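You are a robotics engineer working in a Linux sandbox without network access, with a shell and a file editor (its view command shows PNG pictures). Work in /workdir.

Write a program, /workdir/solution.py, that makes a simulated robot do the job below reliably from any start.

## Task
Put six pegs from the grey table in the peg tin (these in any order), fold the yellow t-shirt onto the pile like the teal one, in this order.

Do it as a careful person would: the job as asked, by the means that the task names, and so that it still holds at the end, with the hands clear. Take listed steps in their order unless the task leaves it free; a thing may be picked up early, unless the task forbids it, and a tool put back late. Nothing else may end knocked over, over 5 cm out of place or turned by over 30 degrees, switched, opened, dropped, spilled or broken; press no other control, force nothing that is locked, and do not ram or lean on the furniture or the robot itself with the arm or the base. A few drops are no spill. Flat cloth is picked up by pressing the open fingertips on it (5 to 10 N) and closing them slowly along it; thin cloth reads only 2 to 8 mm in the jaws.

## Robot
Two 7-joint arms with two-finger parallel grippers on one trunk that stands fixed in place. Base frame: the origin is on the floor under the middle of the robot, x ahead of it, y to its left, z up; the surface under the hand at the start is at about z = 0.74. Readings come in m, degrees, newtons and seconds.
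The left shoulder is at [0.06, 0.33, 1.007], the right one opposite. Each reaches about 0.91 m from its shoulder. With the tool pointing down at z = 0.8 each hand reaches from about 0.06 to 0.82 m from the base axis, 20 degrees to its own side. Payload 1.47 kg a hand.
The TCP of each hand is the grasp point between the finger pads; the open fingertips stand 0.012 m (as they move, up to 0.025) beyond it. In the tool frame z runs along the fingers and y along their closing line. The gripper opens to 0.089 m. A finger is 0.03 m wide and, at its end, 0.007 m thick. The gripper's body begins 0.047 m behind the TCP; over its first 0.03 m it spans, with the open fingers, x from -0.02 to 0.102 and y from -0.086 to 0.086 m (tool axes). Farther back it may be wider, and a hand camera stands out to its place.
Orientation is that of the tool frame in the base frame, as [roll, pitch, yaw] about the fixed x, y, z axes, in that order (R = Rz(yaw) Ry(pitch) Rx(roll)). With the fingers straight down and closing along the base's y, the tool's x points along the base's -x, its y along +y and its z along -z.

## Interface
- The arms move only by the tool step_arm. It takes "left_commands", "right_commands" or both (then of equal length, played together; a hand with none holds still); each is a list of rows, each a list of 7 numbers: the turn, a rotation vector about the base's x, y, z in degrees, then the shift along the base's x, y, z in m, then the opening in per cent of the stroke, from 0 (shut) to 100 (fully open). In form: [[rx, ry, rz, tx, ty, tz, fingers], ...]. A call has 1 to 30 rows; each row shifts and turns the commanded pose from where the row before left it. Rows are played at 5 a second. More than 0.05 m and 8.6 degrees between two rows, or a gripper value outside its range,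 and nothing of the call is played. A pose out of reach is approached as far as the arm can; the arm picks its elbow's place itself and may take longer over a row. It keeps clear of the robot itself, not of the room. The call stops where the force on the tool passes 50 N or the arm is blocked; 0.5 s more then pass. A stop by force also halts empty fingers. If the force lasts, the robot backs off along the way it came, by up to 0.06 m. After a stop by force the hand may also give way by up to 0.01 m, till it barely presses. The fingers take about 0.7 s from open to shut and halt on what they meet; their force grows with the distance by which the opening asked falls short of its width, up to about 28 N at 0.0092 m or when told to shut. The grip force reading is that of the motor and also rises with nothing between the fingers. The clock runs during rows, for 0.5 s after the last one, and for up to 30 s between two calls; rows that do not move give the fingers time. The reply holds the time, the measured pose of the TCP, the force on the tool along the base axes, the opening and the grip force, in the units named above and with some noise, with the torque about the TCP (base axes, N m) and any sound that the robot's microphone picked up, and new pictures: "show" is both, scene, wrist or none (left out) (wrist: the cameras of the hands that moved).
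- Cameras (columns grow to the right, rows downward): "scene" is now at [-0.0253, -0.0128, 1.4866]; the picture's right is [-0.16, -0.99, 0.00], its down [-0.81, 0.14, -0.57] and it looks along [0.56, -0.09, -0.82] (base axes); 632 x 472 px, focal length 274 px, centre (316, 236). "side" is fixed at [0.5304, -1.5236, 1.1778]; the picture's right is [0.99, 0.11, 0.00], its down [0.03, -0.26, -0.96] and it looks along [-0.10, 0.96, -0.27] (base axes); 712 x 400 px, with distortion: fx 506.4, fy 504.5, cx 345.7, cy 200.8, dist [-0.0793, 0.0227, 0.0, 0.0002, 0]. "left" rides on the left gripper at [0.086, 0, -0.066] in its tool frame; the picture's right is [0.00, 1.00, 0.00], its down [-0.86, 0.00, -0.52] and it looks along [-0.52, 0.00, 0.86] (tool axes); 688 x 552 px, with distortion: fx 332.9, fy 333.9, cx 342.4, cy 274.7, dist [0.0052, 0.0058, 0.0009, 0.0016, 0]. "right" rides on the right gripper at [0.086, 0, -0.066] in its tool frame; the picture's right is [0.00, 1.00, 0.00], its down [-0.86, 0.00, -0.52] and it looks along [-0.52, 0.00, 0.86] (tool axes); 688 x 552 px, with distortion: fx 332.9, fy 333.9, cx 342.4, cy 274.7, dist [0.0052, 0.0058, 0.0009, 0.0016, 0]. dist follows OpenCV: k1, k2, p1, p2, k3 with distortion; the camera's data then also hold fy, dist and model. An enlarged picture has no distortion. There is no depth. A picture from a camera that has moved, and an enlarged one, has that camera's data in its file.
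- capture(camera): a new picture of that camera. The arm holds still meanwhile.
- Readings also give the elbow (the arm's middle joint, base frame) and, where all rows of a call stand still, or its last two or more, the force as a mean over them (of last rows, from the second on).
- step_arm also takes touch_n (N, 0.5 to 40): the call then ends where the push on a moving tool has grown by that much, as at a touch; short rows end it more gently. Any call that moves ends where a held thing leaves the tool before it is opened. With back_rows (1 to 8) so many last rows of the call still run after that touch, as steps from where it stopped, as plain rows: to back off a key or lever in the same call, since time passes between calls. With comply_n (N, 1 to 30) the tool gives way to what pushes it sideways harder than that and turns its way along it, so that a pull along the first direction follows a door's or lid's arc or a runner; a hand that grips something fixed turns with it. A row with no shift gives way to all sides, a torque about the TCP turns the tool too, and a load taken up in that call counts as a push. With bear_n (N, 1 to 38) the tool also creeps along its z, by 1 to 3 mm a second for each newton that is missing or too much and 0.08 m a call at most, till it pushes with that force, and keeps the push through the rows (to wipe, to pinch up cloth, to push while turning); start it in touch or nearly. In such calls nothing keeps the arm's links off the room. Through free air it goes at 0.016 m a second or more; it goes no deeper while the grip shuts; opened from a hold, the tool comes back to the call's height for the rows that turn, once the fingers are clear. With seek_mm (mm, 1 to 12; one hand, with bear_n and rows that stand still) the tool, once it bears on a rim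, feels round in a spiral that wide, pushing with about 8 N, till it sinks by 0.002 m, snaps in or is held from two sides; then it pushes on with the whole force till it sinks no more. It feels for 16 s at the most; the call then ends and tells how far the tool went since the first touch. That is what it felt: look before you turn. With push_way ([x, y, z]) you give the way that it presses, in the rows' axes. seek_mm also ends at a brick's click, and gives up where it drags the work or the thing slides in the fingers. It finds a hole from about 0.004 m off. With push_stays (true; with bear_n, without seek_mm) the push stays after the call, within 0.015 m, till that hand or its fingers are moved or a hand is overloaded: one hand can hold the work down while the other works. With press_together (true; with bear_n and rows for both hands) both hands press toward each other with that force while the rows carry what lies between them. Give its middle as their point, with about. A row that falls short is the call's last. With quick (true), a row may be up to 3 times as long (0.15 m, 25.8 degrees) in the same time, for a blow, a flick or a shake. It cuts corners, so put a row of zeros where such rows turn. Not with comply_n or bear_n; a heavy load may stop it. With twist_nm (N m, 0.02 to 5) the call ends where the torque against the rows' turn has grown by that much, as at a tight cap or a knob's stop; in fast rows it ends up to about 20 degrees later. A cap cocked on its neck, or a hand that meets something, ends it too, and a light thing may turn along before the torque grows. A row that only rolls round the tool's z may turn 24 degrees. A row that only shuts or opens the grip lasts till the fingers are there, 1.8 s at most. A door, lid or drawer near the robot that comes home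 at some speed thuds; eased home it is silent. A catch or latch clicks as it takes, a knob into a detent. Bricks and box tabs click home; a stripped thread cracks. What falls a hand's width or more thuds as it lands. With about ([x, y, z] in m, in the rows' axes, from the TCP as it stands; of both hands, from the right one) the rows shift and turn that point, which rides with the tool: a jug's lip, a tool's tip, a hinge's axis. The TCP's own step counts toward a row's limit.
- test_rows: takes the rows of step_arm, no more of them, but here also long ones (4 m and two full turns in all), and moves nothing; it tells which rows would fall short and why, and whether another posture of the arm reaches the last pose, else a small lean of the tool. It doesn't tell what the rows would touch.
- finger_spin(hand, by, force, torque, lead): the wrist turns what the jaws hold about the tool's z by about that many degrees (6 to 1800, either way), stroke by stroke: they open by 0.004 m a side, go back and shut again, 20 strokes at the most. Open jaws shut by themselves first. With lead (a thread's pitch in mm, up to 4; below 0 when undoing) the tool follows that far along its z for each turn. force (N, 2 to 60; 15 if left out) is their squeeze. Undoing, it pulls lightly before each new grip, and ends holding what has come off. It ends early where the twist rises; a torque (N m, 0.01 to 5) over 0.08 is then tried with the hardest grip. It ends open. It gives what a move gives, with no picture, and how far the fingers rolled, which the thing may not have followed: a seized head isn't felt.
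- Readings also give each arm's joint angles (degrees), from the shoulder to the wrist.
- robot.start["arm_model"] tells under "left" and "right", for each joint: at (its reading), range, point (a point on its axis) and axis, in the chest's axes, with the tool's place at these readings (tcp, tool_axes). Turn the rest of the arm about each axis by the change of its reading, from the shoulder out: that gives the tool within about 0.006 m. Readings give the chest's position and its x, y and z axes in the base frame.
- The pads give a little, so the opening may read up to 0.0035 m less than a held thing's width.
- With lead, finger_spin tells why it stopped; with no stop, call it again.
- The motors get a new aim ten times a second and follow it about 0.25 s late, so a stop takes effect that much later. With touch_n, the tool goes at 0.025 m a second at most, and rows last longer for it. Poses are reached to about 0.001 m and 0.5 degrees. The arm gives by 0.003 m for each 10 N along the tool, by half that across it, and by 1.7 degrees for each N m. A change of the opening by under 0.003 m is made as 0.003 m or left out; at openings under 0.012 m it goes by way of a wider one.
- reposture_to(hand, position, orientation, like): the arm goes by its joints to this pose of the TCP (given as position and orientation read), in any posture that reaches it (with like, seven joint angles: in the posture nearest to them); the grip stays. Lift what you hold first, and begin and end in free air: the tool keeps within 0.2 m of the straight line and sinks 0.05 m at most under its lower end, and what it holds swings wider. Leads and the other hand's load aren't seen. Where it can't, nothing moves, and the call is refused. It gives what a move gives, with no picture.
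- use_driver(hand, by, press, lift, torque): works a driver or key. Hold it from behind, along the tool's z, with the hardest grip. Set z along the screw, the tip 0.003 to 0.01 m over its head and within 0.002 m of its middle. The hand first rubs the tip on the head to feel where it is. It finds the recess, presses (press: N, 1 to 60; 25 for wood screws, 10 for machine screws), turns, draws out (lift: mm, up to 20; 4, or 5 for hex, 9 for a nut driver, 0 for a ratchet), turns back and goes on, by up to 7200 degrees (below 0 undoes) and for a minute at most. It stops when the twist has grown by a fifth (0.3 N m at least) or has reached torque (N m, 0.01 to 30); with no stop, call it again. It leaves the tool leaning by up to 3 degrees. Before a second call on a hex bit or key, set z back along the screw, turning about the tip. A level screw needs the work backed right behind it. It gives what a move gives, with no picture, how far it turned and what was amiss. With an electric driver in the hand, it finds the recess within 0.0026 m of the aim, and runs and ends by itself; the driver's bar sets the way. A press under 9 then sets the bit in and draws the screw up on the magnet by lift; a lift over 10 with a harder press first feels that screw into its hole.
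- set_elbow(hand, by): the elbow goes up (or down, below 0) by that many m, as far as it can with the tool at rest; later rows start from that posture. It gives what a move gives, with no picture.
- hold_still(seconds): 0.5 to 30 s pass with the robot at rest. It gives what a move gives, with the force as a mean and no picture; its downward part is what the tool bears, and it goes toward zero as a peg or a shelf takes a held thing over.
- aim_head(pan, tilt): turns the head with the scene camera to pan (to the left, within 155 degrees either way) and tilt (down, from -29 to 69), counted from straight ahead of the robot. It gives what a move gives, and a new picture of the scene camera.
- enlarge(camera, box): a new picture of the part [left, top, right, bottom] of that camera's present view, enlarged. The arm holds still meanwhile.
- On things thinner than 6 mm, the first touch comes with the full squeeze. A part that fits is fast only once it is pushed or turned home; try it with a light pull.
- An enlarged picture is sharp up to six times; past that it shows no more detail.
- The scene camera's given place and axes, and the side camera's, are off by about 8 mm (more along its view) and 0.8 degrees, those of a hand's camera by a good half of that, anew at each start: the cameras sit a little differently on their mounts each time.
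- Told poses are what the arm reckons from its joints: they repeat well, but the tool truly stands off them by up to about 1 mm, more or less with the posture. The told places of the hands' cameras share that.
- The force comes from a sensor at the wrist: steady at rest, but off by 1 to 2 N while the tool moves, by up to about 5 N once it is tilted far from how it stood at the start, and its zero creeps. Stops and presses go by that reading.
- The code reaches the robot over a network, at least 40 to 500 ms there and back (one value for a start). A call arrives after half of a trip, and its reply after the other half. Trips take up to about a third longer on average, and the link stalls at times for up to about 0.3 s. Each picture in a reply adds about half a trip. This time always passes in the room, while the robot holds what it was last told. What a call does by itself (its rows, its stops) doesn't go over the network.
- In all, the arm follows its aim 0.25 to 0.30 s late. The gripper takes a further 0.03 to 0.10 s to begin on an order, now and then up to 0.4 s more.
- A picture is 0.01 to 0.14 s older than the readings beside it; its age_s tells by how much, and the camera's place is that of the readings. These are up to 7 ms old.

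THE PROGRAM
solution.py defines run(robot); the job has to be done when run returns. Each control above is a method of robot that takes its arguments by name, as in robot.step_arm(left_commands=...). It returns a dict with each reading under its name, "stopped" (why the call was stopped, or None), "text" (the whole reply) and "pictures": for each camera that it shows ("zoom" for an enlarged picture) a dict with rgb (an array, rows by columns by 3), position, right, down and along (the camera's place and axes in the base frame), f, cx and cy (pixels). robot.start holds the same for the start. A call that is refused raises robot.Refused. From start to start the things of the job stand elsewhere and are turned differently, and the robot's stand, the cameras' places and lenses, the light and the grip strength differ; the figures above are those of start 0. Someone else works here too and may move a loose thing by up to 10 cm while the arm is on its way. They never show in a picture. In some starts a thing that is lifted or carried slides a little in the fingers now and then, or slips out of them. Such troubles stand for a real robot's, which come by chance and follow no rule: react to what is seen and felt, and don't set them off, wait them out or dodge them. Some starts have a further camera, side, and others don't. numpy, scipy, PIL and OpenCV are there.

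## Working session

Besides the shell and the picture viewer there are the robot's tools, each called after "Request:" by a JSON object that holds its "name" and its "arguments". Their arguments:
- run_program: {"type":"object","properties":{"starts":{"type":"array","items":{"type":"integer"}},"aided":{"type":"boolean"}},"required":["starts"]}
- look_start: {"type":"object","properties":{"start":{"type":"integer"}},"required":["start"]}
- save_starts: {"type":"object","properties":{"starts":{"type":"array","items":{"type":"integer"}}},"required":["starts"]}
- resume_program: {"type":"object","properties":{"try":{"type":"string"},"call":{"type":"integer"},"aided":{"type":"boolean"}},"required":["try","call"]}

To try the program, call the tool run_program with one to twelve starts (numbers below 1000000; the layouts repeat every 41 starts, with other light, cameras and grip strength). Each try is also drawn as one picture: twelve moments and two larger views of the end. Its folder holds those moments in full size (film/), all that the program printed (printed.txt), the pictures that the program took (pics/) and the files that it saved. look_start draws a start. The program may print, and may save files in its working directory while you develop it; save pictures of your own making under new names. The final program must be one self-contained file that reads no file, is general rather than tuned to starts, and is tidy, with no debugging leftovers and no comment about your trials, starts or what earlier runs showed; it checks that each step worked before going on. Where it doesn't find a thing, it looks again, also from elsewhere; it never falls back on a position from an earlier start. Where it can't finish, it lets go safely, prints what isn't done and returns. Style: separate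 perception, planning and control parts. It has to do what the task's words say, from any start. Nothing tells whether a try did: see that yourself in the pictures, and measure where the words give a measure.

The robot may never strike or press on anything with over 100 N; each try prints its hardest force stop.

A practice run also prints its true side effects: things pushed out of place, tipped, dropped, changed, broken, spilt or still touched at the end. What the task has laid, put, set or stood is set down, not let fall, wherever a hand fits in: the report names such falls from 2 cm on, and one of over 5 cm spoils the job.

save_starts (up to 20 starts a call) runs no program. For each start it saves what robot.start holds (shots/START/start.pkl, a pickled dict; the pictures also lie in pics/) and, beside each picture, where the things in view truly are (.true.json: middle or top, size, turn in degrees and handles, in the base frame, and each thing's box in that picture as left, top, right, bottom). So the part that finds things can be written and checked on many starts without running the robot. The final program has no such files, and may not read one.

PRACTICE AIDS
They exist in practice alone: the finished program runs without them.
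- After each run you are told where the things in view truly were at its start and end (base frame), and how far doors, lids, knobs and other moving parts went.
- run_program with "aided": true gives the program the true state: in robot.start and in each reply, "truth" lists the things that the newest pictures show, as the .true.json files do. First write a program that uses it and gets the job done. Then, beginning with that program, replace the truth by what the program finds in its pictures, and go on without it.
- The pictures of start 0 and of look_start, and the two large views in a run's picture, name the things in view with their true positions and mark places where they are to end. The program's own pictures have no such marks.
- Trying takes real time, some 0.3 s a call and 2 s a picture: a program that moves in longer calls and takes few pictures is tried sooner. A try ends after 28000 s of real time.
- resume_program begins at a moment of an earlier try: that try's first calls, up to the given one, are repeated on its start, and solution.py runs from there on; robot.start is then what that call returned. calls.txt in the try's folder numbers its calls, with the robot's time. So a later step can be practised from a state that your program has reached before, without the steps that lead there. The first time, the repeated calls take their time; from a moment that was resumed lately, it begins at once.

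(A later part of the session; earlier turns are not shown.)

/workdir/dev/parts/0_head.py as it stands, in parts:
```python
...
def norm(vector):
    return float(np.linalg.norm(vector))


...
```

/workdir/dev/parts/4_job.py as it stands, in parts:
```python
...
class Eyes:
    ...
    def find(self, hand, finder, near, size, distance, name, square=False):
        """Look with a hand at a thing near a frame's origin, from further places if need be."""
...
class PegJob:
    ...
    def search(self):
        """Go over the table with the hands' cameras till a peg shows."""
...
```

View /workdir/dev/m0.png

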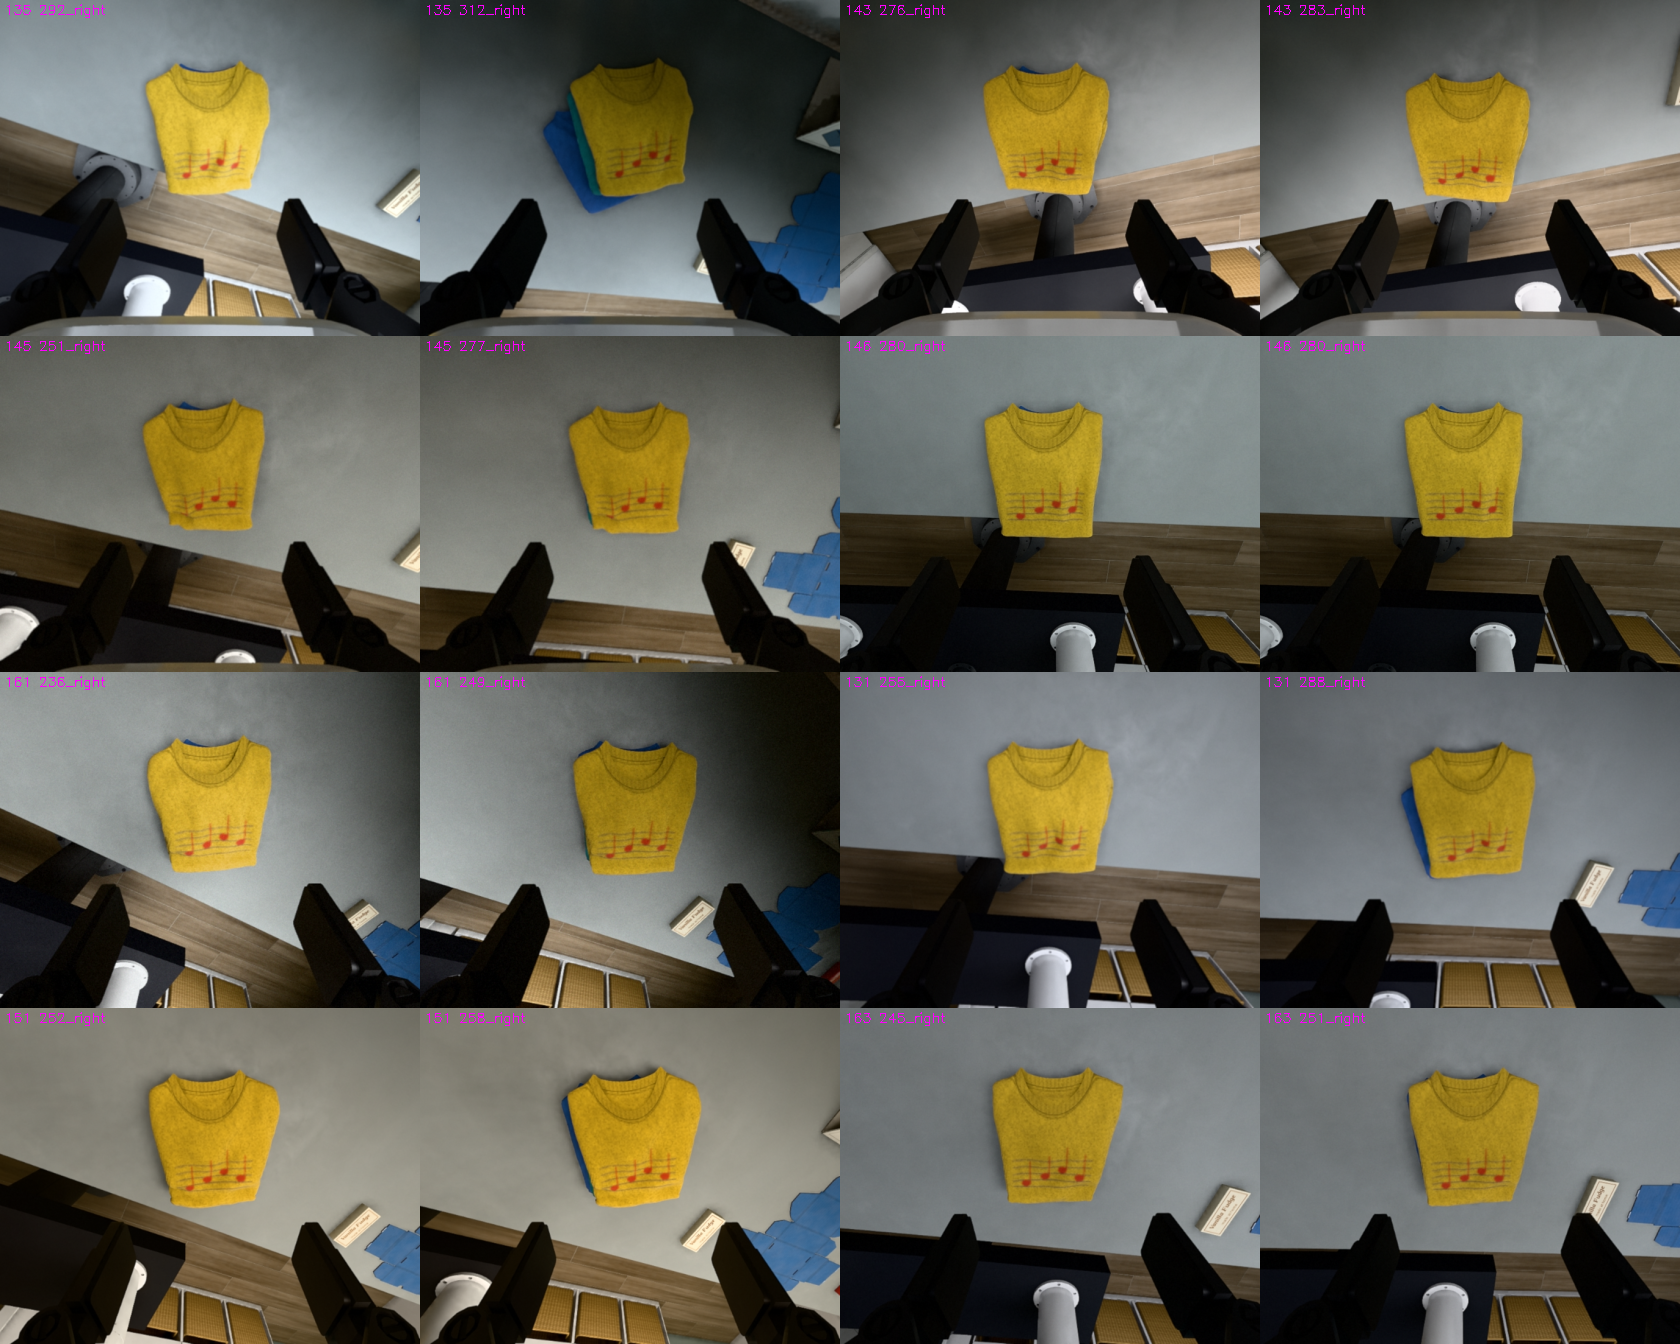

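```bash
cd /workdir; cat > dev/pl.sh <<'E'
#!/bin/bash
# pl.sh run start : the pile part of a log
awk '/^strip_frame/{p=1} p' /workdir/runs/$1_start$2/log.txt | grep -v "SHIRT\|test_rows\|every row is in" | sed -e 's/ q\[[^]]*\]//g' -e 's/ r[0-9]* / /' -e 's/PIC capture {.camera.: .[a-z]*.}/PIC/' -e 's/; fudge box[^;]*//' | cut -c1-${3:-230}
E
chmod +x dev/pl.sh; dev/pl.sh 012 135 | grep -v "^  #[0-9]* t[0-9]* .*F\[.\?0\..,.\?0\..,.\?0\..\]$"
```

```text
strip_frame [arr(71297, 2),F(0.451,-0.077 a-0.6)] -> F(0.450,-0.076 a-2.0)
  #193 PIC peg tin [0.737, 0.338, 0.744] -13.0; llow t-shirt [0.682, -0.085, 0.748] ; teal t-shirt [0.817, -0.513, 0.771] -70.0; blue t-shirt [0.826, -0.504, 0.75] -73.0
find_pile [B(0.815,-0.514 a19.8 0.550x0.550)] -> B(0.816,-0.514 a19.8 0.217x0.181)
plan_push [B(0.816,-0.514 a19.8 0.217x0.181),arr(208, 2),arr(208,),19.75,False,B(0.670,-0.084 a-2.0 0.450x0.180)] -> Push(c[0.8505, -0.596] s[-0.0198, 0.0466] f110 l-20,-40 o0.013)
  #199 PIC peg tin [0.737, 0.338, 0.744] -13.0; llow t-shirt [0.682, -0.085, 0.748] ; teal t-shirt [0.803, -0.449, 0.771] -75.0; blue t-shirt [0.814, -0.461, 0.75] -75.0
find_pile [B(0.796,-0.467 a19.8 0.550x0.550)] -> B(0.801,-0.449 a15.1 0.216x0.179)
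plan_push [B(0.801,-0.449 a15.1 0.216x0.179),arr(224, 2),arr(224,),19.75,False,B(0.670,-0.084 a-2.0 0.450x0.180)] -> Push(c[0.8526, -0.5275] s[-0.0387, 0.0583] f110 l-20,-30 o0.013)
  #205 PIC peg tin [0.737, 0.338, 0.744] -13.0; llow t-shirt [0.682, -0.085, 0.748] ; teal t-shirt [0.766, -0.375, 0.771] -76.0; blue t-shirt [0.777, -0.385, 0.75] -75.0
find_pile [B(0.762,-0.391 a15.1 0.550x0.550)] -> B(0.765,-0.376 a14.8 0.215x0.178)
plan_push [B(0.765,-0.376 a14.8 0.215x0.178),arr(224, 2),arr(224,),19.75,False,B(0.670,-0.084 a-2.0 0.450x0.180)] -> Push(c[0.7949, -0.2755] s[-0.0129, -0.0424] f-70 l10,5 o0.083)
  #206 t407  r11 P(0.768,-0.221,0.113 y-71 l9,-7 o0.0835) F[0.5,-0.1,1.3]
  #208 t412  r4 P(0.757,-0.275,0.115 y-71 l8,-8 o0.0835) F[-0.7,0.0,-1.2]
  #211 PIC peg tin [0.737, 0.338, 0.744] -13.0; llow t-shirt [0.682, -0.085, 0.748] ; teal t-shirt [0.767, -0.419, 0.771] -69.0; blue t-shirt [0.778, -0.418, 0.75] -70.0
find_pile [B(0.752,-0.418 a14.8 0.550x0.550)] -> B(0.765,-0.420 a21.1 0.215x0.179)
plan_push [B(0.765,-0.420 a21.1 0.215x0.179),arr(208, 2),arr(208,),19.75,False,B(0.670,-0.084 a-2.0 0.450x0.180)] -> Push(c[0.8272, -0.4918] s[-0.0458, 0.0529] f110 l-20,-20 o0.022)
  #213 t424  r12 P(0.792,-0.457,0.016 y-74 l25,-13 o0.0218) F[0.3,-1.1,0.8]
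  #217 PIC peg tin [0.737, 0.338, 0.744] -13.0; llow t-shirt [0.682, -0.085, 0.748] ; teal t-shirt [0.731, -0.354, 0.771] -76.0; blue t-shirt [0.746, -0.355, 0.75] -76.0
find_pile [B(0.720,-0.367 a21.1 0.550x0.550)] -> B(0.730,-0.354 a15.1 0.215x0.179)
plan_push [B(0.730,-0.354 a15.1 0.215x0.179),arr(224, 2),arr(224,),19.75,False,B(0.670,-0.084 a-2.0 0.450x0.180)] -> Push(c[0.7983, -0.4281] s[-0.0349, 0.0378] f110 l-10,-10 o0.051)
  #219 t439  r10 P(0.771,-0.405,0.010 y109 l13,-6 o0.0511) F[0.1,-2.0,1.7]
  #223 PIC peg tin [0.737, 0.338, 0.744] -13.0; llow t-shirt [0.682, -0.085, 0.748] ; teal t-shirt [0.696, -0.31, 0.771] -71.0; blue t-shirt [0.71, -0.313, 0.75] -71.0
find_pile [B(0.695,-0.316 a15.1 0.550x0.550)] -> B(0.695,-0.310 a19.4 0.214x0.179)
plan_push [B(0.695,-0.310 a19.4 0.214x0.179),arr(208, 2),arr(208,),19.75,False,B(0.670,-0.084 a-2.0 0.450x0.180)] -> Push(c[0.8041, -0.2657] s[-0.1172, -0.0477] f200 l-20,0 o0.089)
  #229 PIC peg tin [0.737, 0.338, 0.744] -13.0; llow t-shirt [0.682, -0.085, 0.748] ; teal t-shirt [0.569, -0.359, 0.771] -72.0; blue t-shirt [0.587, -0.357, 0.75] -75.0
find_pile [B(0.578,-0.358 a19.4 0.550x0.550)] -> B(0.568,-0.359 a17.6 0.214x0.178)
plan_push [B(0.568,-0.359 a17.6 0.214x0.178),arr(224, 2),arr(224,),19.75,False,B(0.670,-0.084 a-2.0 0.450x0.180)] -> Push(c[0.5894, -0.4457] s[-0.0109, 0.0443] f110 l10,0 o0.089)
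  #235 PIC peg tin [0.737, 0.338, 0.744] -13.0; llow t-shirt [0.682, -0.085, 0.748] ; teal t-shirt [0.549, -0.312, 0.771] -67.0; blue t-shirt [0.565, -0.312, 0.75] -69.0
find_pile [B(0.557,-0.315 a17.6 0.550x0.550)] -> B(0.548,-0.312 a23.2 0.213x0.178)
fetch_pile [B(0.816,-0.514 a19.8 0.217x0.181),F(0.450,-0.076 a-2.0)] -> B(0.548,-0.312 a23.2 0.213x0.178)
  #239 t488 ['bear_n'] l8 P(0.658,-0.024,0.006 y77 l-1,-8 o0.0074) F[0.2,-0.6,8.4] r8 P(0.655,-0.142,0.005 y-92 l1,8 o0.007) F[0.0,-0.4,7.4]
  #245 t507 REPOSTURE left [-40, -30, -2, 132, -1, 78, -102] None
fold_onto [B(0.548,-0.312 a23.2 0.213x0.178),F(0.450,-0.076 a-2.0)] -> None
  #249 PIC peg tin [0.737, 0.338, 0.744] -13.0; llow t-shirt [0.541, -0.32, 0.797] ; teal t-shirt [0.549, -0.312, 0.771] -67.0; blue t-shirt [0.565, -0.312, 0.75] -69.0
find_packet [B(0.548,-0.312 a23.2 0.500x0.500)] -> B(0.550,-0.313 a20.5 0.230x0.202)
plan_push [B(0.548,-0.312 a23.2 0.213x0.178),arr(233, 2),arr(233,),19.75,True] -> Push(c[0.4957, -0.2381] s[0.1268, -0.1798] f-70 l20,0 o0.089)
  #251 t524  r22 P(0.621,-0.400,0.007 y-70 l7,-19 o0.0901) F[-5.8,7.5,15.8]
  #255 PIC peg tin [0.737, 0.338, 0.744] -13.0; llow t-shirt [0.66, -0.512, 0.796] ; teal t-shirt [0.666, -0.492, 0.771] -69.0; blue t-shirt [0.671, -0.467, 0.75] -62.0
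find_packet [B(0.677,-0.493 a20.5 0.500x0.500)] -> B(0.671,-0.504 a16.7 0.232x0.205)
plan_push [B(0.670,-0.504 a19.4 0.232x0.205),arr(220, 2),arr(220,),19.75,True] -> Push(c[0.6339, -0.4222] s[0.0147, -0.0334] f-70 l20,0 o0.089)
  #257 t537  r9 P(0.649,-0.437,0.008 y-70 l8,-19 o0.0897) F[-2.8,6.3,13.0]
  #261 PIC peg tin [0.737, 0.338, 0.744] -13.0; llow t-shirt [0.682, -0.554, 0.796] ; teal t-shirt [0.686, -0.533, 0.771] -68.0; blue t-shirt [0.689, -0.507, 0.75] -60.0
find_packet [B(0.686,-0.538 a16.7 0.500x0.500)] -> B(0.692,-0.547 a18.9 0.232x0.205)
plan_push [B(0.691,-0.547 a21.6 0.232x0.205),arr(205, 2),arr(205,),19.75,True] -> Push(c[0.5857, -0.5744] s[0.1247, 0.0328] f20 l20,0 o0.089)
  #263 t551  r16 P(0.697,-0.549,0.006 y20 l19,7 o0.0881) F[-8.3,-0.7,13.9]
  #267 PIC peg tin [0.737, 0.338, 0.744] -13.0; llow t-shirt [0.811, -0.531, 0.796] ; teal t-shirt [0.807, -0.507, 0.771] -65.0; blue t-shirt [0.762, -0.486, 0.75] -53.0
find_packet [B(0.817,-0.514 a18.9 0.500x0.500)] -> B(0.818,-0.524 a20.2 0.227x0.208)
return_pile [B(0.548,-0.312 a23.2 0.213x0.178),B(0.550,-0.313 a20.5 0.230x0.202),B(0.816,-0.514 a19.8 0.217x0.181),F(0.450,-0.076 a-2.0)] -> None
END
```

```bash
cd /workdir; cat > dev/pp.py <<'E'
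import re,sys,numpy as np
# table of pushes: lean, opening, shift, end z, force, motion of teal / blue / yellow along the shift
for s in sys.argv[2:]:
    t=open(f'/workdir/runs/{sys.argv[1]}_start{s}/log.txt').read()
    t=t[t.find('strip_frame'):]
    def st(line):
        o={}
        for k,n in (('t','teal t-shirt'),('b','blue t-shirt'),('y','llow t-shirt')):
            m=re.search(n+r' \[([^\]]*)\] ?(-?[\d.]*)',line)
            if m: o[k]=(np.array(eval(m[1]))[:2],float(m[2] or 0))
        return o
    L=t.split('\n'); last=None
    for i,l in enumerate(L):
        if ' PIC ' in l and 'teal' in l: last=st(l)
        m=re.search(r'(True|False).*Push\(c\[(.*?)\] s\[(.*?)\] f(\S+) l(\S+) o(\S+)\)',l)
        if m:
            sh=np.array(eval(m[3])); u=sh/np.linalg.norm(sh)
            mv=[x for x in L[i+1:i+12] if re.search(r' r\d+ P\(',x)]
            k=[x for x in mv if float(re.search(r'P\([^,]*,[^,]*,(\S+)',x)[1])<0.04]
            z=F=''
            if k: z=re.search(r'P\([^,]*,[^,]*,(\S+)',k[0])[1]; F=re.search(r'F(\[.*?\])',k[0])[1]
            nx=[x for x in L[i+1:] if ' PIC ' in x and 'teal' in x]
            d=''
            if nx and last:
                n=st(nx[0]); v=np.array([-u[1],u[0]])
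                for q in 'bty':
                    if q in n and q in last and (q!='y' or m[1]=='True'): e=n[q][0]-last[q][0]; d+=f" {q}({1000*e@u:.0f},{1000*e@v:.0f},{n[q][1]-last[q][1]:.0f})"
            print(s,m[1][0],f"f{m[4]} l{m[5]} o{m[6]} len{1000*np.linalg.norm(sh):.0f} sl{(np.degrees(np.arctan2(u[1],u[0]))-float(m[4])+180)%360-180:.0f} z{z} F{F}{d}")
E
python3 dev/pp.py 012 135 143 145 146 149 161 131 151 163
```

```text
135 F f110 l-20,-40 o0.013 len51 sl3 z0.017 F[0.0,-0.9,0.8] b(44,-6,-2) t(64,-12,-5)
135 F f110 l-20,-30 o0.013 len70 sl14 z0.016 F[-0.4,-0.5,-0.7] b(84,-11,0) t(82,-10,-1)
135 F f-70 l10,5 o0.083 len44 sl-37 z-0.002 F[-0.3,-0.8,0.6] b(31,11,5) t(42,14,7)
135 F f110 l-20,-20 o0.022 len70 sl21 z0.016 F[0.3,-1.1,0.8] b(69,-17,-6) t(73,-15,-7)
135 F f110 l-10,-10 o0.051 len51 sl23 z0.010 F[0.1,-2.0,1.7] b(55,-2,5) t(56,-4,5)
135 F f200 l-20,0 o0.089 len127 sl2 z-0.003 F[0.6,0.3,0.8] b(131,-6,-4) t(136,-2,-1)
135 F f110 l10,0 o0.089 len46 sl-6 z-0.005 F[-0.4,-0.6,-0.2] b(49,11,6) t(50,8,5)
135 T f-70 l20,0 o0.089 len220 sl15 z0.007 F[-5.8,7.5,15.8] b(188,-3,7) t(215,-8,-2) y(225,-13,0)
135 T f-70 l20,0 o0.089 len36 sl4 z0.008 F[-2.8,6.3,13.0] b(44,0,2) t(46,2,1) y(47,3,0)
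135 T f20 l20,0 o0.089 len129 sl-5 z0.006 F[-8.3,-0.7,13.9] b(76,2,7) t(124,-6,3) y(131,-11,0)
143 F f-108 l0,30 o0.013 len70 sl-23 z0.012 F[0.0,0.0,-0.3] b(75,10,0) t(74,9,0)
143 F f72 l10,-5 o0.089 len120 sl25 z-0.002 F[-0.8,-1.5,2.9] b(110,-9,4) t(116,-8,4)
143 F f72 l10,0 o0.089 len81 sl33 z-0.004 F[0.1,0.2,-0.1] b(83,-6,-3) t(81,-5,-2)
143 F f162 l-20,-30 o0.013 len45 sl-2 z0.016 F[1.0,-0.3,0.6] b(47,-3,-1) t(48,-4,-2)
143 F f162 l-20,0 o0.089 len122 sl1 z-0.001 F[0.9,0.5,1.2] b(129,7,2) t(129,6,2)
143 T f-108 l20,0 o0.089 len93 sl21 z0.002 F[0.3,4.3,6.9] b(80,-5,3) t(85,-8,1) y(89,-9,0)
143 T f-18 l20,0 o0.089 len220 sl-4 z0.006 F[-1.8,-0.2,3.8]
145 F f100 l10,-20 o0.022 len70 sl24 z0.013 F[0.9,0.8,-0.1] b(68,-9,-1) t(73,-8,1)
145 F f100 l0,-5 o0.089 len120 sl23 z-0.001 F[0.1,-1.0,2.4] b(123,-10,5) t(126,-8,3)
145 F f100 l10,0 o0.089 len65 sl31 z-0.004 F[0.1,0.2,-0.3] b(66,-13,0) t(65,-13,0)
145 T f-80 l20,0 o0.089 len220 sl19 z0.005 F[-2.5,6.2,10.4] b(199,-10,6) t(213,-12,0) y(221,-14,0)
145 T f-80 l20,0 o0.089 len44 sl26 z0.000 F[-0.5,3.1,4.0] b(48,-17,-5) t(49,-20,-4) y(48,-21,0)
145 T f10 l20,0 o0.089 len25 sl11 z-0.001 F[-0.6,-0.2,1.8] b(11,-2,0) t(18,-4,-2) y(19,-4,0)
145 T f100 l20,-5 o0.089 len15 sl-25 z0.003 F[0.2,0.9,-0.6] b(3,2,1) t(9,4,3) y(10,5,0)
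146 F f91 l-10,-5 o0.089 len220 sl13 z0.000 F[0.5,0.1,0.2] b(219,-13,3) t(228,-9,2)
146 F f181 l-20,0 o0.089 len147 sl0 z-0.001 F[2.2,0.6,1.9] b(155,-0,-1) t(153,-1,-1)
146 T f-89 l20,0 o0.089 len220 sl10 z0.008 F[-1.4,10.0,17.4]
149 F f90 l-10,-10 o0.051 len120 sl19 z0.012 F[0.2,-1.7,2.4] b(118,-9,2) t(127,-10,0)
149 F f90 l0,0 o0.089 len94 sl25 z-0.008 F[-0.5,-0.5,0.1] b(100,-17,3) t(98,-12,3)
161 F f120 l-20,0 o0.089 len220 sl1 z-0.001 F[0.5,-2.4,1.9] b(220,5,4) t(233,6,4)
161 T f-60 l20,0 o0.089 len220 sl2 z0.002 F[-1.2,3.1,5.8] b(203,-6,0) t(215,-10,-4) y(220,-10,0)
161 T f-60 l20,0 o0.089 len15 sl27 z-0.002 F[-0.7,0.2,-0.3] b(18,-8,-3) t(17,-7,-3) y(16,-7,0)
131 F f93 l0,0 o0.089 len215 sl12 z-0.007 F[-0.6,0.5,-0.2] b(216,-11,4) t(220,-8,4)
131 F f183 l-10,0 o0.089 len121 sl4 z-0.005 F[0.2,1.2,0.7] b(127,-4,-2) t(125,-6,-2)
131 T f-87 l20,0 o0.089 len205 sl9 z0.008 F[-1.8,8.3,17.8] b(163,7,7) t(195,-0,-3) y(208,-4,0)
131 T f3 l20,0 o0.089 len134 sl-4 z0.004 F[-8.8,2.4,14.2] b(94,2,13) t(135,10,11) y(146,8,0)
131 T f98 l20,-30 o0.013 len12 sl19 z0.015 F[-0.3,-0.2,-0.2] b(1,-0,0) t(3,-0,1) y(4,-1,0)
131 T f-81 l20,0 o0.089 len13 sl-22 z0.002 F[-2.1,4.7,7.8] b(19,11,-6) t(28,9,-6) y(28,8,0)
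131 T f93 l20,-20 o0.022 len16 sl13 z0.013 F[-0.2,-0.2,-0.1] b(0,1,0) t(9,1,1) y(12,2,0)
151 F f115 l10,0 o0.089 len183 sl6 z-0.004 F[1.1,-0.8,0.1] b(177,1,5) t(183,-2,3)
151 T f-65 l20,0 o0.089 len183 sl5 z0.004 F[-3.4,6.4,11.8] b(165,7,6) t(183,8,2) y(191,6,0)
163 F f94 l10,0 o0.089 len106 sl1 z-0.004 F[-0.2,-1.0,1.4] b(107,1,4) t(109,2,3)
163 T f-86 l20,0 o0.089 len109 sl2 z0.002 F[-0.4,3.1,8.3] b(95,2,2) t(104,1,-1) y(109,-1,0)
```

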